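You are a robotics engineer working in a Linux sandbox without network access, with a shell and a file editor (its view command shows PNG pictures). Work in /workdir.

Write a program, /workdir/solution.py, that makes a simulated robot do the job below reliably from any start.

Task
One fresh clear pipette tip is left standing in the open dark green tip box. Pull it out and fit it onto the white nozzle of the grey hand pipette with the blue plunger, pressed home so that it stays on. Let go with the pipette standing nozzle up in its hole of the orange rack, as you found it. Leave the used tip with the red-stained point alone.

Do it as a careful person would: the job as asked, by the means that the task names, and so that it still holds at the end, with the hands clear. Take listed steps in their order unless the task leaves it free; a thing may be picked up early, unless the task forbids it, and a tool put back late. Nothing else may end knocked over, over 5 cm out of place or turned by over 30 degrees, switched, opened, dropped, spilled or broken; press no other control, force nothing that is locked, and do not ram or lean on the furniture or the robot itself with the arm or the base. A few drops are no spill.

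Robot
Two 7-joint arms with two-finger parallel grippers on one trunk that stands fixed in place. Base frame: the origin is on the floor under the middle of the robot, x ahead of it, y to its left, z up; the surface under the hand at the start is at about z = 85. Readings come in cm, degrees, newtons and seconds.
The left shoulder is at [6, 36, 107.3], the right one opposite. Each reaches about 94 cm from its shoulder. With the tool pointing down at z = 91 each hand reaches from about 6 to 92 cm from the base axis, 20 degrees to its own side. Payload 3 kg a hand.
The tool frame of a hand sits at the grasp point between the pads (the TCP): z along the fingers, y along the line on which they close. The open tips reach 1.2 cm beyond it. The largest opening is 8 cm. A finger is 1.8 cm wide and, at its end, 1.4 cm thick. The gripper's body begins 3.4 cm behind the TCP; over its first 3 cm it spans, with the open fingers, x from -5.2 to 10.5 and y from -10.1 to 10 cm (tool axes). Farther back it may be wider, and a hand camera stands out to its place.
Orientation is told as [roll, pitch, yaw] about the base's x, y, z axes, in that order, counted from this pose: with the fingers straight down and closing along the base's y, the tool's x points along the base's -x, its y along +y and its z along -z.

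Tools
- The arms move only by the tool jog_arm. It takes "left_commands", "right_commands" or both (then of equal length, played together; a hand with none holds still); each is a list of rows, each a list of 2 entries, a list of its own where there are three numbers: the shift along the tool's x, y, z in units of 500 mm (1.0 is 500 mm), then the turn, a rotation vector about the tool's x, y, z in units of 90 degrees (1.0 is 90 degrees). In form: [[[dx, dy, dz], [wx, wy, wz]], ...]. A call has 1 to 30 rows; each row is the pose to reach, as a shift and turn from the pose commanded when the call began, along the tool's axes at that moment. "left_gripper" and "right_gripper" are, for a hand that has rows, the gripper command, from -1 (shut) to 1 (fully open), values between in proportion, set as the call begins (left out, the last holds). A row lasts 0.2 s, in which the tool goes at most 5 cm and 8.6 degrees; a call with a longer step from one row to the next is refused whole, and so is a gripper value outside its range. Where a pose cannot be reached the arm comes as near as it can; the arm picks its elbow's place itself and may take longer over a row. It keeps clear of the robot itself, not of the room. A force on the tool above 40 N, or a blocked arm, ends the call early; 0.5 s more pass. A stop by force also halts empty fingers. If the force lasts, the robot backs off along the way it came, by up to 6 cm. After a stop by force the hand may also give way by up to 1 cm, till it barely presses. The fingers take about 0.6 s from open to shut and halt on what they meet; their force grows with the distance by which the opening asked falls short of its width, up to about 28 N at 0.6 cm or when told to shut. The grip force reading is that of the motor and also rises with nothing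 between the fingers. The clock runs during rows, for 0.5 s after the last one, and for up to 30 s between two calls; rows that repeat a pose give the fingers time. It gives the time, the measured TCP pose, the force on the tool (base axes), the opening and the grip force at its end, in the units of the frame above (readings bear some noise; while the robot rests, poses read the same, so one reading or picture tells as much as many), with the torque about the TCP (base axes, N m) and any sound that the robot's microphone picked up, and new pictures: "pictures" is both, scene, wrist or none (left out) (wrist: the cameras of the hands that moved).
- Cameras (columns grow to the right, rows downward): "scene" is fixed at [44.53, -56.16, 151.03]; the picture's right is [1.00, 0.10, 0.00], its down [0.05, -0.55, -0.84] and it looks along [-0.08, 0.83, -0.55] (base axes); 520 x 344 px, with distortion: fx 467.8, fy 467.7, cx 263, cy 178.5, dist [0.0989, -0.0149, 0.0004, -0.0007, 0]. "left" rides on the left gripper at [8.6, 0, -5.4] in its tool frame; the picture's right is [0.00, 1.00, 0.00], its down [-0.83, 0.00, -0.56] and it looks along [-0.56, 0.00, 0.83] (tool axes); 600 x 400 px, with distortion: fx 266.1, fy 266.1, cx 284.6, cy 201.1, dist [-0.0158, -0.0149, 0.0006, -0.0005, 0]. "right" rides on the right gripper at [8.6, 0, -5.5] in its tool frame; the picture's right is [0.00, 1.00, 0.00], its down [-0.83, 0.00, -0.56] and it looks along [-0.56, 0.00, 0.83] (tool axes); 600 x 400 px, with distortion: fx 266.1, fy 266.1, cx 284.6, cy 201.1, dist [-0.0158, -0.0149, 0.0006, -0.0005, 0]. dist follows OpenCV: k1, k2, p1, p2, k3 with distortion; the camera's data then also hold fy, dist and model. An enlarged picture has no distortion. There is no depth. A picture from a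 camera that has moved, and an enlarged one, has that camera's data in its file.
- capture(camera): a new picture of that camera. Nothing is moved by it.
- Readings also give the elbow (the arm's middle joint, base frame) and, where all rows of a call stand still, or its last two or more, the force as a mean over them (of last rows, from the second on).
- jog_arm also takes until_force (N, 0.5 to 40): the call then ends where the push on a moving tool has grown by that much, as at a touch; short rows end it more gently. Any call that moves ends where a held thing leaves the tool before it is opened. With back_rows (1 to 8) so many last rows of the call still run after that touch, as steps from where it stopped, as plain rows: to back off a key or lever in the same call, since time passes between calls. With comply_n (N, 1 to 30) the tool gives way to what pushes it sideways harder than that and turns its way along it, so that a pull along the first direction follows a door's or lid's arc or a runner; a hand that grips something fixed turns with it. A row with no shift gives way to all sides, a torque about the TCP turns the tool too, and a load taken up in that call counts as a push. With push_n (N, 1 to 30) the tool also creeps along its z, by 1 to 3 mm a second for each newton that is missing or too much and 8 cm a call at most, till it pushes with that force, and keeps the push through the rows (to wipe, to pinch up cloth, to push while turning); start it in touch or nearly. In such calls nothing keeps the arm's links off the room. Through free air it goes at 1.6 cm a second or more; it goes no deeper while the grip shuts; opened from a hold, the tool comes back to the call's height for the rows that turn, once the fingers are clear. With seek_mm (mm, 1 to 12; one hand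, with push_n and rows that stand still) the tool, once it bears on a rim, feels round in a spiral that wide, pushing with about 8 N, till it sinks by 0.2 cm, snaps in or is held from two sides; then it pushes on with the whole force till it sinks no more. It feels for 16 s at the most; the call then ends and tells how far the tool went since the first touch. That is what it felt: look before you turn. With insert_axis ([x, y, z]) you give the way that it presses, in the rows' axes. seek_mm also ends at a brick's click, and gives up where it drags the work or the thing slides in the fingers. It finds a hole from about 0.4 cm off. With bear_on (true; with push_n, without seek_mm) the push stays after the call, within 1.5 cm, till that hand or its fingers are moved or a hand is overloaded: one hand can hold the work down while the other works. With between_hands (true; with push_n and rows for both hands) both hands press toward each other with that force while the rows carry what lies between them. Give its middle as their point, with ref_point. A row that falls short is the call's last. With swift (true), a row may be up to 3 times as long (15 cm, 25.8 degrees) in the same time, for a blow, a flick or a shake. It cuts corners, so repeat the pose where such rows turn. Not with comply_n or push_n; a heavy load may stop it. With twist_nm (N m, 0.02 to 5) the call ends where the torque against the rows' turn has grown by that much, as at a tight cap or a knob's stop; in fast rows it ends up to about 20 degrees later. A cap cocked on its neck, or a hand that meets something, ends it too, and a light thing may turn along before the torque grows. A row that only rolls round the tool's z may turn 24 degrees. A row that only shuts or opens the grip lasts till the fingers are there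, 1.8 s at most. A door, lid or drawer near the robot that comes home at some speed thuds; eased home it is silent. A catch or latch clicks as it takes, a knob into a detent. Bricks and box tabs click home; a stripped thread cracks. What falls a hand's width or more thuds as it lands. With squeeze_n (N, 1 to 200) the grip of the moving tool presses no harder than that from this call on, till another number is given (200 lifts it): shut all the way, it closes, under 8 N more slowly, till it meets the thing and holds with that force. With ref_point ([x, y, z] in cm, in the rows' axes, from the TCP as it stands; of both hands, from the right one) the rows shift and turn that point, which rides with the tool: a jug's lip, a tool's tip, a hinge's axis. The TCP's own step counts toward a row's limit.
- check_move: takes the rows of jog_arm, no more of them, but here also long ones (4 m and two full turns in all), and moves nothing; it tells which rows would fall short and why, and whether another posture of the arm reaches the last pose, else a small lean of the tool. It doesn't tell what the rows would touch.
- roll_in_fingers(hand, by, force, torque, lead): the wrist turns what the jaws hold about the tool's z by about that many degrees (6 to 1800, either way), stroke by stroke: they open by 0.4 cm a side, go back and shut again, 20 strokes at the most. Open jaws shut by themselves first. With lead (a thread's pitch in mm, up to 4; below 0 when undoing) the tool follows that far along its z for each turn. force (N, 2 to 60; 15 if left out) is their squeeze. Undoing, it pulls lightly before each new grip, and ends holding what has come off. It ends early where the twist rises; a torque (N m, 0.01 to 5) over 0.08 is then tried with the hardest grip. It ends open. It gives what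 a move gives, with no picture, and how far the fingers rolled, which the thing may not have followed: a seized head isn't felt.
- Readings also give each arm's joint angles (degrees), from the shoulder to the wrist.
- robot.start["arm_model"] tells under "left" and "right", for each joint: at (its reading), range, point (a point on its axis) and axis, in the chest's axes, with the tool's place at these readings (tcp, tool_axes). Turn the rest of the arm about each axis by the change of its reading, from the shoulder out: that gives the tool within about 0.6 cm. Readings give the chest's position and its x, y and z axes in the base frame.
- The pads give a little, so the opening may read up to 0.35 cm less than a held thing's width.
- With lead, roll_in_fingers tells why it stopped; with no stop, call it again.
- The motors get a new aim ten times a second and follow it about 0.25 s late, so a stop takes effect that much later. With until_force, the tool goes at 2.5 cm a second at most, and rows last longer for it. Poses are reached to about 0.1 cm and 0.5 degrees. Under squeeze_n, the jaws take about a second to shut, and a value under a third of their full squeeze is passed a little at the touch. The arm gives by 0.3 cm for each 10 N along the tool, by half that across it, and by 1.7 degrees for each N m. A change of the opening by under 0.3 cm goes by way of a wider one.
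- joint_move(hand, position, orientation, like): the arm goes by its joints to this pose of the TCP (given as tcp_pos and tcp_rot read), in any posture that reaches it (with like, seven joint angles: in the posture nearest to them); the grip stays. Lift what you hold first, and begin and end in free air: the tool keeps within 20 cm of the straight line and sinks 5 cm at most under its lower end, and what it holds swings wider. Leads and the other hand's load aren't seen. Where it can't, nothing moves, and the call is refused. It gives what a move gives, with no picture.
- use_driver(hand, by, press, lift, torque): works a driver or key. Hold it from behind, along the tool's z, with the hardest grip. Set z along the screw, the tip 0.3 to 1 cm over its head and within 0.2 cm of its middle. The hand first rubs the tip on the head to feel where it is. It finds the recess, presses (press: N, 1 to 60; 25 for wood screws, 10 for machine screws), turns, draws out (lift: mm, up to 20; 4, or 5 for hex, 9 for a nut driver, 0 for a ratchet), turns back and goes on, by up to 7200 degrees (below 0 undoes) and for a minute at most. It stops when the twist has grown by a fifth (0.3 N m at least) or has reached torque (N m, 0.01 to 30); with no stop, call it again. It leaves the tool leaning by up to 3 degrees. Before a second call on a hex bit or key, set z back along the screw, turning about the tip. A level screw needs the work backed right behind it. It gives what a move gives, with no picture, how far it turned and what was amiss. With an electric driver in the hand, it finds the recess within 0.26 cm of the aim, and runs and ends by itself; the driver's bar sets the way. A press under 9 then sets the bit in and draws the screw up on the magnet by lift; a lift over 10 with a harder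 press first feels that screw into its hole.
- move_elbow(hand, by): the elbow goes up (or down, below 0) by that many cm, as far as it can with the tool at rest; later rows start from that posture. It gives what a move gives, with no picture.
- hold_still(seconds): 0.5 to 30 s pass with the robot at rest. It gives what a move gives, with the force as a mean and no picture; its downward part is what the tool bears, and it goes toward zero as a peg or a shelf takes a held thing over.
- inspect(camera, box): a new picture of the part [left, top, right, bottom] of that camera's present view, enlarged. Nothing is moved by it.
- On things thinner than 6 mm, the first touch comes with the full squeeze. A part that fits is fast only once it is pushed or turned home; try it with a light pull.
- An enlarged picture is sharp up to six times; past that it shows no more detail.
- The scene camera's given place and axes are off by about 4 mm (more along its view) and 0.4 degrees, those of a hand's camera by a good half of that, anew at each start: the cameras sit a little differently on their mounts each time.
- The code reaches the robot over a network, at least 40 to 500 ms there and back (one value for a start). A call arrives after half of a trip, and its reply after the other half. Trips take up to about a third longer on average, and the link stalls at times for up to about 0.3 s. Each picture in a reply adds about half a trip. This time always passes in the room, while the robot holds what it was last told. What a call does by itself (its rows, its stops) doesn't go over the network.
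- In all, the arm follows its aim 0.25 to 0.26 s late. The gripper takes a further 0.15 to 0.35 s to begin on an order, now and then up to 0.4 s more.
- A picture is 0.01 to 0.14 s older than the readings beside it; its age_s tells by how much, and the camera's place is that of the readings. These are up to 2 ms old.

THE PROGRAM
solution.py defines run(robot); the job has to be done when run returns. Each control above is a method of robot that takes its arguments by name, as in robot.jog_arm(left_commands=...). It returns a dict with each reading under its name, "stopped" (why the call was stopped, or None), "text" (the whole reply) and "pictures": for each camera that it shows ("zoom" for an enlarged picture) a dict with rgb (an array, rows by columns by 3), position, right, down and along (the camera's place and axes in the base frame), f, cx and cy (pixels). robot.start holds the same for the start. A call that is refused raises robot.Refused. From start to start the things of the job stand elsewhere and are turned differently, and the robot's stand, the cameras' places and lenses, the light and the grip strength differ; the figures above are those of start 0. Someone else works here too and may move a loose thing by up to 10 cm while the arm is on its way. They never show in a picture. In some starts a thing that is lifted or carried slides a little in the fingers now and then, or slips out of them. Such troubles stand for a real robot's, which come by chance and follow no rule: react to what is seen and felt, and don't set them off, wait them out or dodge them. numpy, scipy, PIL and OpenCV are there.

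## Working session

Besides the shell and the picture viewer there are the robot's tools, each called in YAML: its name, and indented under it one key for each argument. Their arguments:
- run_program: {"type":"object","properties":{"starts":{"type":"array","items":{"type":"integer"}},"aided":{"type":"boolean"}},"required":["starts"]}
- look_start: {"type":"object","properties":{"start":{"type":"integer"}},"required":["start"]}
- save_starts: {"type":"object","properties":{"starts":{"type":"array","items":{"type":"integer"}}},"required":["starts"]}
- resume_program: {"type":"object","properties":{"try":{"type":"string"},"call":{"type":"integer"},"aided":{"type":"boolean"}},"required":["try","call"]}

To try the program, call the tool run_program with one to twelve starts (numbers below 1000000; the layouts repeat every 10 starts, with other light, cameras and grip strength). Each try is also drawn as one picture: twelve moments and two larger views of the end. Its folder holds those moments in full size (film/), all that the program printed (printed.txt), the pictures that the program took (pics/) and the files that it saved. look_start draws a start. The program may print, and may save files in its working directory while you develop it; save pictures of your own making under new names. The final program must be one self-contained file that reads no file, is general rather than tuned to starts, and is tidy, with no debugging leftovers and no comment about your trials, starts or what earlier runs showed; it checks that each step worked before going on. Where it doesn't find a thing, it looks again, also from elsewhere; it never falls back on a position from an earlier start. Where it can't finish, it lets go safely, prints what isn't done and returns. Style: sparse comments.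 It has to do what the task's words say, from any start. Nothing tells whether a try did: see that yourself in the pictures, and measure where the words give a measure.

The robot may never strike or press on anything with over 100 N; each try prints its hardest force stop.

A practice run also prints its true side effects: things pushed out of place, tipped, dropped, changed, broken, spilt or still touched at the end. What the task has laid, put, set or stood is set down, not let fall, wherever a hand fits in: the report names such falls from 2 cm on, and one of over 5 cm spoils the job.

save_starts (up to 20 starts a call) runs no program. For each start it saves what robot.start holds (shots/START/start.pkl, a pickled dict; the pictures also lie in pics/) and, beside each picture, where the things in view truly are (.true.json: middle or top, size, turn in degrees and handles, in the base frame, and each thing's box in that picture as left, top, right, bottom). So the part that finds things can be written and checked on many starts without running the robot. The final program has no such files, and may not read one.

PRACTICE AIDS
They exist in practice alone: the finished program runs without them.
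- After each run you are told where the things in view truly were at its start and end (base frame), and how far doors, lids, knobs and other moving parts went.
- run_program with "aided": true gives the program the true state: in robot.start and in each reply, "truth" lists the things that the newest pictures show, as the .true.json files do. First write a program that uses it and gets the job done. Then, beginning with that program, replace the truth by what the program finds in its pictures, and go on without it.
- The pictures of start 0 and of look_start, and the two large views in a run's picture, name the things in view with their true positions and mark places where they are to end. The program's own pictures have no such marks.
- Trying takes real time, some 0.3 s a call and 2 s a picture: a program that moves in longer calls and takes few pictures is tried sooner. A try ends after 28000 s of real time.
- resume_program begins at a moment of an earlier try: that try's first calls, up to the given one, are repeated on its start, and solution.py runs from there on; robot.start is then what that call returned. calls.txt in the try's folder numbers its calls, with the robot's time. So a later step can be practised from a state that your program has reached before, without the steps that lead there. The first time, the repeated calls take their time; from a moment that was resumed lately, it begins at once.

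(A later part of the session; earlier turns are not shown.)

```bash
cd /workdir; ls; ls dev src; wc -l src/*.py; cat dev/build.sh; cat src/p1*.py src/p2*.py
```

```text
__pycache__
dev
pics
runs
shots
solution.py
src
start0
dev:
base.py
build.sh
c.png
cheat.py
crop.py
dbg.py
drop.py
e1.py
e2.py
e3.py
e4.py
e5.py
e6.py
e7.py
e8.py
e9.py
ed.py
help.py
kin.py
load.py
m0.png
m1.png
m2.png
mk.sh
mont.py
s2.py
s3.py
s4.py
src_021
srch.py
sum.sh
t.png
t2.py
t_a.py
t_b.py
t_c.py
t_d.py
t_deck.py
t_e.py
t_f.py
t_g.py
t_h.py
t_map.py
t_pad0.py
t_pad1.py
t_pad2.py
t_plan.py
t_prof.py
t_st.py
tile.py
tr.py
tri.py
x1.py
x2.py
x3.py

src:
p1_geometry.py
p2_arm.py
p3_room.py
p4_vision.py
p5_vision2.py
p6_job.py
  118 src/p1_geometry.py
  193 src/p2_arm.py
  132 src/p3_room.py
  103 src/p4_vision.py
  135 src/p5_vision2.py
  399 src/p6_job.py
 1080 total
#!/bin/bash
cd /workdir; cat src/p*.py > solution.py; for f in "$@"; do cat dev/$f >> solution.py; done; python -m py_compile solution.py
"""Pull the fresh tip out of the tip box and press it onto the pipette in the orange rack.

One hand takes the tip by its collar and turns it over. The other holds the pipette just
off its plunger while the tip is pressed on. Lengths are in cm, angles in degrees.
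"""
import warnings
from collections import namedtuple
from copy import copy
from itertools import product

import cv2
import numpy as np
from scipy import ndimage
from scipy.optimize import least_squares
from scipy.spatial import cKDTree
from scipy.spatial.transform import Rotation

Pose = namedtuple("Pose", "place axes")
Line = namedtuple("Line", "mouth axis")  # of a tip; the axis runs toward its point
UP = np.array([0.0, 0.0, 1.0])
FINGERS_DOWN = np.diag([-1.0, 1.0, -1.0])
rng = np.random.default_rng(0)


class Trouble(Exception):
    """A step did not work."""


def norm(v):
    return np.linalg.norm(v, axis=-1)


def unit(v):
    return v / norm(v)[..., None]


def flat(v):
    return v * np.array([1.0, 1.0, 0.0])


def heading(azimuth):
    a = np.radians(azimuth)
    return np.stack([np.cos(a), np.sin(a), 0 * a], -1)


def shifted(pose, by):
    return Pose(pose.place + by, pose.axes)


def tool_axes(azimuth, dip, camera):
    """Fingers along the azimuth, dipping below level; camera is 1 on top and -1 underneath."""
    ahead, d = heading(azimuth), np.radians(dip)[..., None]
    z = ahead * np.cos(d) - UP * np.sin(d)
    x = (ahead * np.sin(d) + UP * np.cos(d)) * camera
    return np.stack([x, np.cross(z, x), z], -1)


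def maximise(score, guess, spread, rounds=12, count=300):
    """Cross-entropy search; score rates a whole array of trials."""
    best, scale = np.array(guess, float), np.diag(np.square(spread))
    trials = rng.multivariate_normal(best, scale, 5 * count)
    for _ in range(rounds):
        trials[0] = best
        rates = score(trials)
        elite = trials[np.argsort(-rates)[:count // 10]]
        best = elite[0]
        trials = rng.multivariate_normal(best, (elite - best).T @ (elite - best) / len(elite), count)
    return best, rates.max()


class View:
    """A picture with its camera."""

    def __init__(self, picture):
        self.rgb = np.asarray(picture["rgb"], np.float32)
        self.place = np.array(picture["position"], float)
        self.axes = np.array([picture[key] for key in ("right", "down", "along")], float)
        self.focal = np.array([picture["f"], picture.get("fy", picture["f"])], float)
        self.middle = np.array([picture["cx"], picture["cy"]], float)
        self.dist = np.array(picture.get("dist", np.zeros(5)), float)
        self.matrix = np.block([[np.diag(self.focal), self.middle[:, None]], [UP]])
        self.size = np.array(self.rgb.shape[1::-1])

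    def in_tool_axes(self, pose):
        view = copy(self)
        view.place, view.axes = (self.place - pose.place) @ pose.axes, self.axes @ pose.axes
        return view

    def depth(self, points):
        return (points - self.place) @ self.axes[2]

    def project(self, points):
        local = (points - self.place) @ self.axes.T
        x, y = np.moveaxis(local[..., :2] / np.maximum(local[..., 2:], 0.01), -1, 0)
        k1, k2, p1, p2, k3 = self.dist
        r = np.minimum(x * x + y * y, 2.2)
        gain = 1 + r * (k1 + r * (k2 + r * k3)) + 2 * np.clip(p1 * y + p2 * x, -0.1, 0.1)
        return np.stack([x * gain + p2 * r, y * gain + p1 * r], -1) * self.focal + self.middle

    def shows(self, points, border=0):
        pixels = self.project(points)
        return ((pixels >= border) & (pixels <= self.size - 1 - border)).all(-1) & (self.depth(points) > 1)

    def rays(self, pixels):
        plain = cv2.undistortPoints(np.array(pixels, float).reshape(-1, 1, 2), self.matrix, self.dist)
        return np.c_[plain[:, 0], np.ones(len(plain))] @ self.axes

    def on_level(self, pixels, height):
        rays = self.rays(pixels)
        return self.place + rays * (height - self.place[2]) / np.minimum(rays[:, 2:], -1e-3)

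    def colours(self, points):
        pixels = self.project(points).astype(np.float32)
        found = cv2.remap(self.rgb, pixels.reshape(len(pixels), -1, 2), None, cv2.INTER_LINEAR,
                          borderMode=cv2.BORDER_REPLICATE)
        return found.reshape(points.shape)


# Modified Denavit-Hartenberg rows (a, d, alpha), ending at the TCP.
LINKS = [(0, 0, 0), (0, 0, -90), (0, 31.6, 90), (8.25, 0, 90), (-8.25, 38.4, -90), (0, 0, 90), (8.8, 20.7, 90)]
LOW = np.array([-115, -97, -160, 28, -162, -31, -207.0])
HIGH = np.array([115, 97, 160, 162, 162, 150, 117.0])
RELAXED = np.array([0, 0, 0, 100, 0, 80, -45.0])

# Spheres (link, x, y, z, radius) that cover the right arm; the left one is its mirror image.
BODY = np.array(
    [(2, 0, 0, -22, 6), (2, 0, 0, -10, 6), (2, 0, 0, -6, 5.5), (2, 8, 6, 0, 5.5), (2, 8, 2, 0, 5.5),
     (3, 0, 0, 2, 5.5), (3, 0, 0, 6, 5.5), (3, -8, 9.5, 0, 5.8), (3, -8, 6, 0, 5.5),
     (4, 0, 4.5, 0, 5), (4, 0, 8.2, 0, 5), (4, 0, 0, -22, 5.6), (4, 0, 0, -26, 5.6), (4, 0, 4.5, -18, 4.5),
     (4, 0, 7.6, -13, 3.2), (4, 0, 8.2, -9.5, 3.2), (4, 0, 8.8, -6, 3.4),
     (5, 0, 0, 0.5, 5), (5, 4.4, 0, 0.5, 5), (5, 8.8, 4, 0, 4.6), (5, 8.8, 0, 0, 4.6), (5, 8.8, -3, 0, 4.6),
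     (6, 0, 0, -13.7, 4.6), (6, 0, -6.2, -12.3, 3),
     (6, 8.9, 0, -5.8, 2.2), (6, 5, 0, -7.5, 1.5), (6, -3.8, 0, -5.5, 2)]
    + [(6, 0, y, z, r) for y in (-6, -3, 0, 3, 6) for z, r in ((-8.8, 3), (-5.6, 2.3))]
    + [(6, 0, y, z, 1.7) for y in (-8.6, 8.6) for z in (-4.9, -7.3, -9.7)])


class Arm:
    """One arm: its readings, its moves, its camera and a model of its shape."""

    def __init__(self, robot, name, readings, aims):
        self.robot, self.name, self.readings, self.aims = robot, name, readings, aims
        self.side = side = 1 if name == "right" else -1
        self.signs = np.array([side, 1, side, -1, side, -1, side])
        self.chest = np.array(readings["chest position"], float)
        self.shoulder = self.chest + readings["arm_model"][name]["point"][0]
        self.load = None  # the held tip, in tool axes
        self.trail = []
        self.home = self.posture
        view = View(readings["pictures"][name])
        self.mount = (view.place - self.pose.place) @ self.pose.axes + camera_correction(view, self.pose, self.opening)

    def reading(self, key):
        return np.array(self.readings[f"{self.name}_{key}"], float)

    @property
    def pose(self):
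        turn = Rotation.from_euler("xyz", self.reading("tcp_rot"), degrees=True)
        return Pose(self.reading("tcp_pos"), turn.as_matrix() @ FINGERS_DOWN)

    @property
    def aim(self):
        return self.aims.get(self.name, self.pose)

    @property
    def posture(self):
        return self.reading("joint angles")

    @property
    def opening(self):
        return float(self.reading("gripper_width"))

    @property
    def tip(self):
        place, axes = self.pose
        return Line(place + axes @ self.load.mouth, axes @ self.load.axis)

    @property
    def has_tip(self):
        return self.load is not None and 0.3 < self.opening < 1.2

    def pose_for(self, line):
        """The pose that lays the held tip on a line with the least turn."""
        turn = Rotation.align_vectors([line.axis], [self.tip.axis])[0].as_matrix()
        return Pose(line.mouth + turn @ (self.pose.place - self.tip.mouth), turn @ self.pose.axes)

    def frames(self, postures):
        """For each link its x, y and z axes and its origin, as rows."""
        angles = np.radians(postures * self.signs + [0, 0, 0, 0, 0, 180, 180])
        x, y, z, origin = (np.broadcast_to(v, (*angles.shape[:-1], 3)) for v in (*np.eye(3), self.shoulder))
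        frames = []
        for (a, d, alpha), angle in zip(LINKS, np.moveaxis(angles, -1, 0)[..., None]):
            if alpha:
                y, z = np.sign(alpha) * z, -np.sign(alpha) * y
            origin = origin + a * x + d * z
            x, y = np.cos(angle) * x + np.sin(angle) * y, np.cos(angle) * y - np.sin(angle) * x
            frames.append(np.stack([x, y, z, origin], -2))
        return np.stack(frames, -3)

    def solve(self, pose, postures, rounds):
        """The postures for a pose that lie nearest to the given ones, and by how much they miss it."""
        for _ in range(rounds):
            frames = self.frames(postures)
            tool, axes = frames[..., 6, :, :], frames[..., 2, :] * self.signs[:, None]
            turn = np.cross(tool[..., :3, :], np.swapaxes(pose.axes, -1, -2)).sum(-2) / 2
            error = np.concatenate([pose.place - tool[..., 3, :], 30 * turn], -1)
            rates = np.concatenate([np.cross(axes, tool[..., 3:, :] - frames[..., 3, :]), 30 * axes], -1)
            step = (rates @ np.linalg.solve(np.swapaxes(rates, -1, -2) @ rates + np.eye(6), error[..., None]))[..., 0]
            postures = np.clip(postures + np.degrees(step) / np.maximum(1, 2 * norm(step))[..., None], LOW, HIGH)
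        askew = abs(tool[..., :3, :] - np.swapaxes(pose.axes, -1, -2)).max((-1, -2))
        return postures, norm(error) + askew

    def spheres(self, postures, fingers=True):
        body = BODY.copy()
        body[np.arange(len(body)), 2 + body[:, 0].astype(int) % 2] *= self.side
        if fingers:
            half = self.opening / 2
            body = np.vstack([body, *[[(6, 0, s * (half + 0.7), 0.3, 1.2), (6, 0, s * (half + 1.6), -2, 1.4)]
                                      for s in (1, -1)]])
            if self.load:
                points = np.linspace(self.load.mouth, self.load.mouth + TIP_LENGTH * self.load.axis, 6)
                body = np.vstack([body, [(6, *point, 0.8) for point in points]])
        frames = self.frames(postures)
        centres = [np.insert(body[body[:, 0] == link, 1:4], 3, 1, axis=1) @ frames[..., link, :, :]
                   for link in range(7)]
        return np.concatenate(centres, -2), body[:, 4]

    def call(self, control, **arguments):
        try:
            reply = getattr(self.robot, control)(**arguments)
        except self.robot.Refused as refusal:
            raise Trouble(f"a call for the {self.name} arm was refused: {refusal}") from None
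        self.readings.update(reply)
        return reply

    def command(self, control, aim, **arguments):
        reply = self.call(control, **arguments)
        self.aims[self.name] = aim
        if reply["stopped"]:
            self.aims.clear()  # a stop leaves both arms commanded to where they are
            raise Trouble(f"the {self.name} arm was stopped: {reply['stopped']}")
        return reply

    def move(self, goal, step=2.5, opening=None, rest=1, **options):
        place, axes = self.aim
        by, turn = (goal.place - place) @ axes, Rotation.from_matrix(axes.T @ goal.axes).as_rotvec(degrees=True)
        count = int(np.clip(np.ceil(max(norm(by) / step, norm(turn) / 6)), 1, 30 - rest))
        parts = np.minimum(np.arange(1, count + rest + 1) / count, 1)
        options[f"{self.name}_commands"] = [[(k * by / 50).tolist(), (k * turn / 90).tolist()] for k in parts]
        if opening is not None:
            options[f"{self.name}_gripper"] = opening / 4 - 1
        return self.command("jog_arm", goal, **options)

    def shift(self, by, **options):
        return self.move(shifted(self.aim, by), **options)

    def creep(self, place, **options):
        """Go slowly, making up for half of what the readings fall short."""
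        for left in (2, 1):
            self.shift((place - (self.pose.place + self.aim.place) / 2) / left, step=0.1, **options)

    def feel_down(self, place):
        """Creep down to a place, or to just above what is met on the way."""
        try:
            self.creep(place, until_force=5)
        except Trouble:
            for _ in range(8):
                self.shift(0.08 * UP, rest=3)
                if self.reading("force")[2] < 1.5:
                    break

    def grip(self, opening):
        self.move(self.aim, opening=opening, rest=3)

    def swing(self, goal):
        """Go straight in joint angles; joint_move does so only in short pieces that sink little."""
        for count in range(int(abs(goal - self.posture).max() / 40) + 2, 40):
            postures = np.linspace(self.posture, goal, count)
            tools, lowest = self.frames(postures)[:, 6], self.spheres(postures, False)[0][..., 2].min(1)
            if (lowest[1:] > np.minimum(lowest[:-1], tools[1:, 3, 2]) - 3.5).all():
                break
        for posture, tool in zip(postures[1:], tools[1:]):
            with warnings.catch_warnings():
                warnings.simplefilter("ignore")
                angles = Rotation.from_matrix(tool[:3].T @ FINGERS_DOWN).as_euler("xyz", degrees=True)
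            self.command("joint_move", Pose(tool[3], tool[:3].T), hand=self.name, position=tool[3].tolist(),
                         orientation=angles.tolist(), like=posture.tolist())
            if norm(self.frames(self.posture)[:, 3] - self.frames(posture)[:, 3]).max() > 5:
                raise Trouble(f"the {self.name} arm left its planned way")

    def retreat(self):
        """Go back through the poses left on the trail."""
        while self.trail:
            self.move(self.trail[-1], step=1.2)
            self.trail.pop()

    def view(self, picture):
        return View({**picture, "position": self.pose.place + self.pose.axes @ self.mount})

    def look(self):
        self.call("hold_still", seconds=0.5)
        return self.view(self.call("capture", camera=self.name)["pictures"][self.name])

    def zoom(self, view, point, height):
        """An enlarged part of the present view that is this many cm high at the point."""
        size = np.array([1.5, 1]) * np.clip(height * view.focal[0] / view.depth(point), 66, view.size[1])
        corner = np.clip(view.project(point) - size / 2, 0, view.size - size)
        reply = self.call("inspect", camera=self.name, box=[int(v) for v in (*corner, *(corner + size))])
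        return self.view(reply["pictures"]["zoom"])
```

```bash
cd /workdir; cat src/p3*.py src/p4*.py
```

```text
AZIMUTHS = np.arange(-180, 180, 4.0)
BLOCKED = 1000.0


class Room:
    """Distances to whatever stands on the bench, and moves planned to keep them."""

    CELL = 0.6

    def __init__(self, points, bench):
        self.corner = np.array([0, -105, bench])
        self.tops = np.zeros((225, 350), int)
        self.add(points + 50 * UP * (points[:, 2:] > bench + 25))  # tall things may go on beyond the pictures

    def add(self, points):
        cells = np.rint((points - self.corner) / self.CELL).astype(int)
        cells = cells[((cells[:, :2] >= 0) & (cells[:, :2] < self.tops.shape)).all(1)]
        np.maximum.at(self.tops, (cells[:, 0], cells[:, 1]), cells[:, 2])
        self.distances = ndimage.distance_transform_edt(np.arange(80) > self.tops[..., None]) * self.CELL

    def distance(self, places):
        cells = np.moveaxis((places - self.corner) / self.CELL, -1, 0)
        return ndimage.map_coordinates(self.distances, cells, order=1, mode="nearest")

    def clutter(self, places):
        """From 0 over open bench to 1 over a tall thing."""
        return 1 - self.distance(flat(places) + (self.corner[2] + 10) * UP) / 10

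    def gaps(self, arm, postures, fingers=True, other=None):
        centres, radii = arm.spheres(postures, fingers)
        mast = norm(flat(centres - arm.chest)) - 8
        unseen_above = arm.chest[2] + 62 - centres[..., 2]
        gaps = np.minimum(self.distance(centres), np.minimum(mast, unseen_above))
        if other:
            places, sizes = other.spheres(other.posture)
            apart, nearest = cKDTree(places).query(centres, distance_upper_bound=20)
            gaps = np.minimum(gaps, apart - np.append(sizes, 0)[nearest])
        return gaps - radii

    def allows(self, arm, pose, other):
        posture, miss = arm.solve(pose, arm.posture, 10)
        return miss < 0.2 and self.gaps(arm, posture, False, other).min() > 0.2

    def rate(self, arm, way, other=None, margin=0.3):
        """For each azimuth, the cost of a way out from a working pose, and the best postures along it."""
        poses = way(AZIMUTHS[:, None])
        seeds = RELAXED + rng.uniform(-1, 1, (len(AZIMUTHS), 48, 7)) * [70, 70, 110, 50, 150, 70, 150]
        for spread in (20, 12, 8, 4, 0):
            postures = [arm.solve(poses[0], seeds, 30 if spread == 20 else 8)[0]]
            costs = np.square((postures[0] - RELAXED) / 170).sum(-1)
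            for pose in poses:
                posture, miss = arm.solve(pose, postures[-1], 6)
                postures.append(posture)
                gaps = self.gaps(arm, posture, False, other) - margin
                slack = np.minimum(posture - LOW, HIGH - posture)
                costs += 2 * np.exp(-gaps / 1.2).sum(-1) + 2 * np.exp(-slack / 6).sum(-1) + 10 * miss
                costs += BLOCKED * ((miss > 0.2) | (gaps.min(-1) < 0))
            best = np.take_along_axis(np.stack(postures[1:], 2), costs.argsort(1)[:, :8, None, None], 1)
            seeds = np.concatenate([np.roll(best[:, :, 0], k, 0) for k in (0, 0, 0, 1, -1)], 1)
            seeds[:, 8:] += rng.normal(0, spread, seeds[:, 8:].shape)
        return costs.min(1), best[:, 0]

    def route(self, arm, goal, other):
        """Two postures that lead the arm clear to the goal, and the goal."""
        straight = np.linspace(arm.posture, goal, 4)
        count = int(norm(goal - arm.posture) / 8) + 12
        blend = np.maximum(0, 1 - abs(np.linspace(0, 3, count)[:, None] - np.arange(4)))

        def corners(detours):
            both, apart = detours[..., :7], detours[..., 7:]
            return straight + np.stack([0 * both, both + apart, both - apart, 0 * both], -2)

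        def ease(detours):
            postures = blend @ corners(detours)
            gaps = self.gaps(arm, postures, other=other).min(-1)
            slack = np.minimum(postures - LOW, HIGH - postures).min(-1)
            risk = 1 + 30 * np.exp(-gaps / 1.5) + 3 * np.exp(-slack / 3)
            cost = risk * norm(np.gradient(postures, axis=1))
            if arm.load:  # carry the tip by a short way over open bench
                places = arm.frames(postures)[..., 6, 3, :]
                cost += 8 * norm(np.gradient(places, axis=1))
                cost *= 1 + 1.5 * self.clutter(places)
            return -cost.sum(1)

        needed = min(1.5, self.gaps(arm, straight[[0, 3]], other=other).min() - 0.3)
        for spread in (20, 45):
            route = corners(maximise(ease, np.zeros(14), [spread] * 7 + [spread / 3] * 7, 10, 200)[0])
            if self.gaps(arm, np.linspace(route[:-1], route[1:], 50), other=other).min() > needed:
                return route[1:]
        raise Trouble(f"the {arm.name} arm has no free way")


def crowded(points, radius, count):
    return cKDTree(points).query(points, [count + 1], distance_upper_bound=radius)[0][:, 0] < radius


def stereo(views):
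    """Points of the scene with their colours, from the last view and others shifted sideways from it."""
    main, size = views[-1], tuple(views[-1].size)
    details = []
    for view in views:
        light = cv2.GaussianBlur(np.sqrt(view.rgb + 4), (0, 0), 0.7)
        details.append(cv2.undistort(np.tanh(2 * (light - cv2.GaussianBlur(light, (0, 0), 1.6))),
                                     view.matrix, view.dist))
    nearness = np.linspace(0, 1 / 14, 170)
    unproject = np.linalg.inv(main.matrix)
    costs = np.empty((len(nearness), size[1], size[0]), np.float32)
    for cost, near in zip(costs, nearness):
        errors = []
        for view, detail in zip(views[:-1], details):
            plane = view.axes @ (main.axes.T + near * np.outer(main.place - view.place, UP))
            moved = cv2.warpPerspective(detail, view.matrix @ plane @ unproject, size,
                                        flags=cv2.INTER_LINEAR | cv2.WARP_INVERSE_MAP)
            errors.append(cv2.blur(cv2.transform(cv2.absdiff(moved, details[-1]), np.ones((1, 3))), (5, 5)))
        cost[:] = sum(errors) / len(errors)
    level = costs.argmin(0).clip(1, len(nearness) - 2)
    before, best, after = (np.take_along_axis(costs, level[None] + k, 0)[0] for k in (-1, 0, 1))
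    for k in range(-4, 5):
        np.put_along_axis(costs, (level[None] + k).clip(0, len(nearness) - 1), 9, 0)
    edge = abs(details[-1]).sum(2)
    sure = (best < 0.72 * costs.min(0)) & (best < 0.62 * cv2.blur(edge, (5, 5))) & (edge > 0.25) & (level > 16)
    level = level + 0.5 * (before - after) / np.maximum(before + after - 2 * best, 1e-6)
    sure &= ndimage.morphological_gradient(level, 3) < 0.025 * level
    rows, columns = np.nonzero(sure)
    rays = np.c_[columns, rows, np.ones(len(rows))] @ unproject.T @ main.axes
    cloud = np.c_[main.place + rays / (level[sure, None] * nearness[1]),
                  cv2.undistort(main.rgb, main.matrix, main.dist)[sure]]
    matches = np.c_[columns, rows, 4 * level[sure]]
    cloud = cloud[crowded(matches, 8, 20)]
    return cloud[crowded(cloud[:, :3], 4, 40)]


PITCH = 0.95
HOLES = PITCH * np.array([[i - 5.5, j - 3.5, 0] for i in range(12) for j in range(8)])
BOX = np.array([12.8, 9.2, 9.0])
COLLAR_HEIGHT, COLLAR_RADIUS, TIP_LENGTH = 1.6, 0.48, 8.8


def camera_correction(view, pose, opening):
    """Error of a hand camera's place, in tool axes, from where the dark pads meet the fingers."""
    side = opening / 2 + 1.0
    seam = np.vstack([np.linspace([0.76, side, -0.2], [0.76, side, 0.7], 8),
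                      np.linspace([0.56, side, -0.34], [-0.6, side, -0.34], 8)])
    seam = np.vstack([seam, seam * [1, -1, 1]])
    outward = np.sign(seam * [0, 1, 0])

    def contrast(errors, widths):
        return sum(sign * view.colours(pose.place + (seam + sign * width * outward - errors[:, None]) @ pose.axes.T)
                   for width in widths for sign in (1, -1)).mean((1, 2))

    rough, _ = maximise(lambda errors: contrast(errors, (0.04, 0.1, 0.25)), np.zeros(3), [0.3] * 3)
    error, rate = maximise(lambda errors: contrast(errors, (0.04,)), rough, [0.03] * 3)
    return error if rate > 15 else np.zeros(3)


def deck_pose(place, turn):
    return Pose(np.array(place), Rotation.from_euler("z", turn).as_matrix())


def fit_deck(view, guess):
    """Pose of the tip box's deck from its 12 by 8 holes, or None."""
    grey = cv2.GaussianBlur(view.rgb.mean(2), (0, 0), 0.8)
    hole = 0.7 * view.focal[0] / view.depth(guess)
    window = np.ones((int(0.8 * hole) * 2 + 1,) * 2, np.uint8)
    dark = grey < 0.72 * cv2.morphologyEx(grey, cv2.MORPH_CLOSE, window)
    _, _, stats, centres = cv2.connectedComponentsWithStats(dark.astype(np.uint8), connectivity=4)
    area = stats[:, 4] / hole ** 2
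    centres = centres[(area > 0.08) & (area < 1.5) & (stats[:, 4] > 0.45 * stats[:, 2] * stats[:, 3])]
    if len(centres) < 60:
        return None
    spots = view.on_level(centres, guess[2])
    gaps, neighbours = cKDTree(spots).query(spots, [2, 3])
    pitch = np.median(gaps)
    regular = (abs(gaps / pitch - 1) < 0.15).all(1)
    steps = (spots[neighbours] - spots[:, None])[regular] @ [1, 1j, 0]
    centres, spots = centres[regular], spots[regular]
    if len(spots) < 60:
        return None

    def periodic(trials):
        cells = (spots @ [1, 1j, 0]) * np.exp(-1j * trials[:, :1]) / trials[:, 1:]
        return sum(abs(np.exp(2j * np.pi * part).mean(1)) for part in (cells.real, cells.imag))

    (turn, pitch), _ = maximise(periodic, [np.angle((steps ** 4).sum()) / 4, pitch], [0.03, 0.03], 4, 100)
    tree, options = cKDTree(spots), []
    anchor = spots[tree.query(np.median(spots, 0))[1]]
    for angle in (turn, turn + np.pi / 2):
        grid = HOLES @ deck_pose(anchor, angle).axes.T * pitch / PITCH
        for middle in anchor - grid:
            miss, match = tree.query(middle + grid)
            options.append((miss < 0.3 * pitch, match, middle, angle))
    options.sort(key=lambda option: -option[0].sum())
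    seen, match, middle, angle = options[0]
    if seen.sum() < max(60, options[1][0].sum() + 2):
        return None

    def misses(fit):
        deck = deck_pose(fit[:3], fit[3])
        return (view.project(deck.place + HOLES[seen] @ deck.axes.T) - centres[match[seen]]).ravel()

    fit = least_squares(misses, [*middle, angle], loss="soft_l1", f_scale=0.3).x
    return deck_pose(fit[:3], fit[3]) if abs(fit[2] - guess[2]) < 2.5 else None


def find_standing_tip(view, deck):
    """The tip in the deck, whose milky collar lightens the holes that it covers; or None."""
    holes = deck.place + HOLES @ deck.axes.T
    probes = holes[:, None] + 0.2 * np.vstack([heading(np.arange(0, 360, 45.0)), np.zeros(3)])
    blue = view.colours(probes)[..., 2]
    empty = np.median(blue, 0)
    plate = np.median(view.colours(holes + PITCH / 2 * deck.axes[:, :2].sum(1))[:, 2])
    light = np.clip((blue - empty) / (plate - empty.mean()), 0, 0.7).ravel()
    probes = probes.reshape(-1, 3)
    sight = view.place - probes
    sight = flat(sight) * COLLAR_HEIGHT / sight[:, 2:]
    apart = holes[:, None] - probes
    along = np.clip((apart * sight).sum(2) / (sight ** 2).sum(1), 0, 1)
    covered = norm(apart - along[..., None] * sight) < COLLAR_RADIUS
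    rates = covered @ (light - 0.3)
    return Line(holes[rates.argmax()] + COLLAR_HEIGHT * UP, -UP) if rates.max() > 2 else None


def lid_sides(view, deck):
    """The long sides where the clear lid may stand; it is hinged opposite the label."""
    across = deck.axes[:, 1]
    facing = unit(view.place - deck.place) @ across
    if abs(facing) < 0.25:
        return [across, -across]
    front = np.sign(facing) * across
    wall = deck.place + front * BOX[1] / 2 - np.linspace(3.5, 6, 8)[:, None, None] * UP
    middle, rim = (np.median(view.colours(wall + np.outer(row, deck.axes[:, 0])))
                   for row in ([-2, -1, 0, 1, 2], [-5, -4.5, 4.5, 5]))
    return [-front if middle > 1.8 * rim else front]
```

```bash
cd /workdir; cat src/p5*.py; cat dev/dbg.py dev/drop.py dev/cheat.py
```

```text
# Outlines as (distance from the free end, radius).
PIPETTE = np.array([(0, 0.285), (0.6, 0.335), (0.65, 0.36), (4.8, 0.49), (8.6, 0.83), (8.8, 1.0), (15, 1.05)])
TIP = np.array([(0, 0.43), (1.6, 0.45), (1.65, 0.36), (4, 0.335), (TIP_LENGTH, 0.05)])
FILTER = np.array([(2.13, 0.28), (2.7, 0.28)])
# Rims of the collar and the filter as (distance from the mouth, radius, side on which the body lies).
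TIP_RIMS = [(0.05, 0.43, 1), (1.6, 0.44, -1), (*FILTER[0], 1), (*FILTER[1], -1)]
PIPETTE_HEIGHT = 20.9


def bench_height(cloud):
    counts, edges = np.histogram(cloud[:, 2], np.arange(80, 90, 0.2))
    return edges[ndimage.gaussian_filter1d(counts, 1.5).argmax()] + 0.1


def clusters(points, radius, least):
    """Middles of the groups of points, as seen from above; the largest comes first."""
    while len(points) >= least:
        tree = cKDTree(flat(points))
        densest = points[tree.query_ball_point(flat(points), radius, return_length=True).argmax()]
        apart = norm(flat(points - densest))
        if (apart < radius).sum() < least:
            return
        yield np.median(points[apart < radius], 0)
        points = points[apart > 1.5 * radius]


def box_guesses(cloud, bench):
    height, (red, green, blue) = cloud[:, 2] - bench, cloud[:, 3:].T
    walls = (height > 1) & (height < BOX[2]) & (green > 1.2 * red) & (green > 0.9 * blue) & (green < 110)
    return [flat(middle) + (bench + BOX[2]) * UP for middle in clusters(cloud[walls, :3], 9, 10)][:3]


def pipette_guess(cloud, bench):
    """Top of what stands tall out of the orange rack, or None."""
    height, (red, green, blue) = cloud[:, 2] - bench, cloud[:, 3:].T
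    rack = cloud[(abs(height - 5.5) < 1) & (blue < 0.4 * red) & (green > 0.55 * red) & (green < 0.9 * red)]
    tall = cloud[(height > 11) & (height < PIPETTE_HEIGHT + 1), :3]
    tall = tall[cKDTree(rack[:, :2]).query_ball_point(tall[:, :2], 4, return_length=True) > 15]
    return next((flat(middle) + (bench + PIPETTE_HEIGHT) * UP for middle in clusters(tall, 1.5, 12)), None)


def box_shape(deck, sides):
    """Points on top of the box and of its open lid."""
    along, across = np.mgrid[-BOX[0] / 2:BOX[0] / 2:40j, -BOX[1] / 2:12.4:60j].reshape(2, -1)
    height = np.clip(2.75 * (across - 5), 0, 8)
    return np.vstack([deck.place + np.c_[along, across, height] @ [deck.axes[:, 0], side, UP] for side in sides])


def contrast(view, points, outward, width):
    step = view.colours(points + width * outward) - view.colours(points - width * outward)
    return np.log1p(norm(step) / 10)


def flank_contrast(view, ends, axes, outline, stretch, width):
    """How well both flanks of a round body show, for trial ends and axes."""
    along = np.linspace(*stretch, 24)[:, None]
    centres = ends[:, None] + along * axes[..., None, :]
    side = unit(np.cross(axes, ends - view.place))[:, None]
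    left, right = (contrast(view, centres + sign * np.interp(along, *outline.T) * side, side, width)
                   for sign in (1, -1))
    return np.sqrt(left.mean(1) * right.mean(1))


def end_contrast(view, ends, axes, radius, width):
    """How well the arc that closes the outline of a round body shows."""
    sight = ends - view.place
    side = unit(np.cross(axes, sight))
    bulge = np.cross(side, axes) * np.sign((axes * sight).sum(1, keepdims=True))
    outward = heading(np.linspace(35, 145, 16))[:, :2] @ np.stack([side, bulge], 1)
    return contrast(view, ends[:, None] + radius * outward, axes[..., None, :], width).mean(1)


def refine(rate, guess, spread, wide, narrow, tries=2):
    """Best of several searches, each first with wide edges and then with narrow ones."""
    roughs = [maximise(lambda trials: rate(trials, wide), guess, spread, 8)[0] for _ in range(tries)]
    return max((maximise(lambda trials: rate(trials, narrow), rough, np.divide(spread, 4)) for rough in roughs),
               key=lambda found: found[1])


def fit_pipette(views, guess):
    """Top of the upright pipette, near the guess, and how well it shows."""
    def rate(ends, widths):
        return np.mean([0.75 * flank_contrast(view, ends, -UP, PIPETTE, (2, 14.5), width)
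                        + 0.25 * end_contrast(view, ends - 8.7 * UP, -UP, 0.93, width)
                        for view in views for width in widths], 0)

    return refine(rate, guess, [0.6, 0.6, 0.25], (0.1, 0.25), (0.06,))


def fit_nozzle(views, guess):
    """Middle of the nozzle's end face, and how well it shows."""
    def rate(ends, widths):
        return np.mean([flank_contrast(view, ends, -UP, PIPETTE, (0.05, 1.0), width)
                        + end_contrast(view, ends, -UP, PIPETTE[0, 1], width)
                        for view in views for width in widths], 0) / 2

    return refine(rate, guess, [0.3] * 3, (0.04, 0.12), (0.02, 0.03))


def fit_held_tip(closes, cones, guess):
    """Line of the tip between the pads, and how well it shows; all in tool axes."""
    across = np.array([0.0, 1.0, 0.0])
    ways = np.array([guess.axis, np.cross(across, guess.axis), across])
    spread = np.array([0.3, 0.3, 0.03, 0.12, 0.015])

    def lines(trials):
        return Line(guess.mouth + trials[..., :3] @ ways, unit(guess.axis + trials[..., 3:] @ ways[1:]))

    def marks(close, cone, ends, axes, width):
        rims = [end_contrast(close, ends + along * axes, side * axes, radius, width)
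                for along, radius, side in TIP_RIMS]
        return rims + [flank_contrast(close, ends, axes, TIP, (0.1, 1.55), width),
                       flank_contrast(close, ends, axes, FILTER, FILTER[:, 0], width),
                       3 * flank_contrast(cone, ends, axes, TIP, (4.5, TIP_LENGTH), width),
                       end_contrast(cone, ends + TIP_LENGTH * axes, -axes, 0.03, width + 0.01)]

    def rate(trials, widths):
        # An edge of the background does not stay in its place from one view to the next.
        seen = np.min([[marks(*pair, *lines(trials), width) for width in widths] for pair in zip(closes, cones)], 0)
        return seen.mean((0, 1)) - 0.005 * np.square(trials / spread).sum(1)

    best, quality = refine(rate, np.zeros(5), spread, (0.03, 0.07), (0.02,), tries=5)
    return lines(best), quality


def tip_shows(view, mouth):
    """Whether the cone of a tip stands about upright over this mouth."""
    side = unit(np.cross(UP, mouth - view.place))

    def rate(trials):
        return flank_contrast(view, mouth + trials[:, :2] @ [side, UP], unit(UP + trials[:, 2:] * side),
                              TIP, (2, 7.5), 0.035)

    return maximise(rate, np.zeros(3), [0.3, 0.2, 0.03], count=500)[1]



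import pickle, time, traceback
np.set_printoptions(precision=2, suppress=True, linewidth=200)
LOG = []; OUT = open('notes.txt', 'w')
def azimuth_of(v): return np.degrees(np.arctan2(v[1],v[0]))
def note(*a):
    print(*a, file=OUT); OUT.flush()
def plain(x):
    if isinstance(x, View): return ('view', dict(rgb=x.rgb.astype(np.uint8), position=x.place, right=x.axes[0], down=x.axes[1], along=x.axes[2], f=x.focal[0], fy=x.focal[1], cx=x.middle[0], cy=x.middle[1], dist=x.dist))
    if isinstance(x, Line): return ('line', x.mouth, x.axis)
    if isinstance(x, Pose): return ('pose', x.place, x.axes)
    if isinstance(x, (list, tuple)): return [plain(y) for y in x]
    if isinstance(x, (Arm, Room, Job)) or callable(x): return getattr(x, 'name', None)
    if isinstance(x, np.ndarray) and x.size > 1000: return x.astype(np.float32)
    return x
def brief(x):
    if isinstance(x, View): return 'view'
    if isinstance(x, Pose): return f'P{x.place}az{azimuth_of(x.axes[:,2] if abs(x.axes[2,2])<.999 else x.axes[:,0]):.0f}'
    if isinstance(x, (list, tuple)): return '(' + ' '.join(brief(y) for y in x) + ')'
    if isinstance(x, np.ndarray) and x.size > 9: return str(x.shape)
    if isinstance(x, float): return f'{x:.2f}'
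    return str(plain(x))
def spy(name, f):
    def g(*a, **k):
        t = time.process_time()
        try: r = f(*a, **k)
        except Exception as e:
            LOG.append((name, plain(a), None)); note('!', name, brief(a), repr(e)); raise
        LOG.append((name, plain(a), plain(r))); note('*', name, brief(a), '->', brief(r), f'{time.process_time()-t:.1f}s'); return r
    return g
for n in list(globals()):
    if n.startswith(('fit_', 'find_')) or n in ('stereo', 'tip_shows', 'new_streaks', 'camera_correction', 'lid_sides', 'bench_height', 'box_guesses', 'pipette_guess'): globals()[n] = spy(n, globals()[n])
for n in ('__init__', 'add', 'route'): setattr(Room, n, spy('room' + n, getattr(Room, n)))
class Proxy:
    def __init__(s, r): s.r = r; s.start = r.start; s.Refused = r.Refused; s.n = 0
    def __getattr__(s, name):
        def g(**k):
            r = getattr(s.r, name)(**k); s.n += 1
            h = k.get('hand') or ('left' if 'left_commands' in k else 'right')
            if name in ('capture', 'inspect'):
                t = [(x['name'][:5], x.get('centre'), x.get('tilt')) for x in r.get('truth', []) if x['name'] in ('fresh pipette tip', 'hand pipette')]
                if t and name == 'capture': note('   truth', t)
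            elif name != 'hold_still' or 'heard' in r['text']:
                note(s.n, r['t'], name[:5], h, r[h + '_tcp_pos'], 'F', r[h + '_force'], 'w', r[h + '_gripper_width'], np.round(r[h + '_joint angles']).astype(int).tolist(), ('off %.0f' % abs(np.subtract(k['like'], r[h + '_joint angles'])).max()) if 'like' in k else '', r['stopped'] or '', *[l for l in r['text'].split('\n') if 'heard' in l])
            return r
        return g
plain_run = run
def run(robot):
    try: plain_run(Proxy(robot))
    except Exception: print(traceback.format_exc()[-200:]); note(traceback.format_exc())
    finally: pickle.dump(LOG, open('log.pkl', 'wb'))


import os
TRUTH = {}
class Proxy(Proxy):
    dropped = False; carried = 0
    def __getattr__(s, name):
        g0 = super().__getattr__(name)
        def g(**k):
            r = g0(**k)
            for x in r.get('truth', []):
                if x['name'] == 'fresh pipette tip': TRUTH.update(x)
            if name == 'joint_move' and k['hand'] == 'right' and 0.5 < r['right_gripper_width'] < 1.2 and not s.dropped:
                s.carried += 1
                if s.carried > int(s.start['right_tcp_pos'][0] * 100) % 7:
                    s.dropped = True; note('DROP')
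                    s.jog_arm(right_commands=[[[0,0,0],[0,0,0]]]*2, right_gripper=-0.7)
                    r = s.jog_arm(right_commands=[[[0,0,0],[0,0,0]]]*2, right_gripper=-1)
            return r
        return g


def true_line():
    note('TRUTH', TRUTH); t, y = np.radians(TRUTH['tilt']), TRUTH['yaw']
    ax = np.sin(t) * heading(np.float64(y)) + np.cos(t) * UP
    return Line(np.array(TRUTH['centre']) - 4.4 * ax, ax)
new_streaks = spy('new_streaks', lambda *a: [true_line()])
def fit_loose_tip(views, guess):
    LOG.append(('fit_loose_tip', plain((views, guess)), None)); raise RuntimeError('stop')
```

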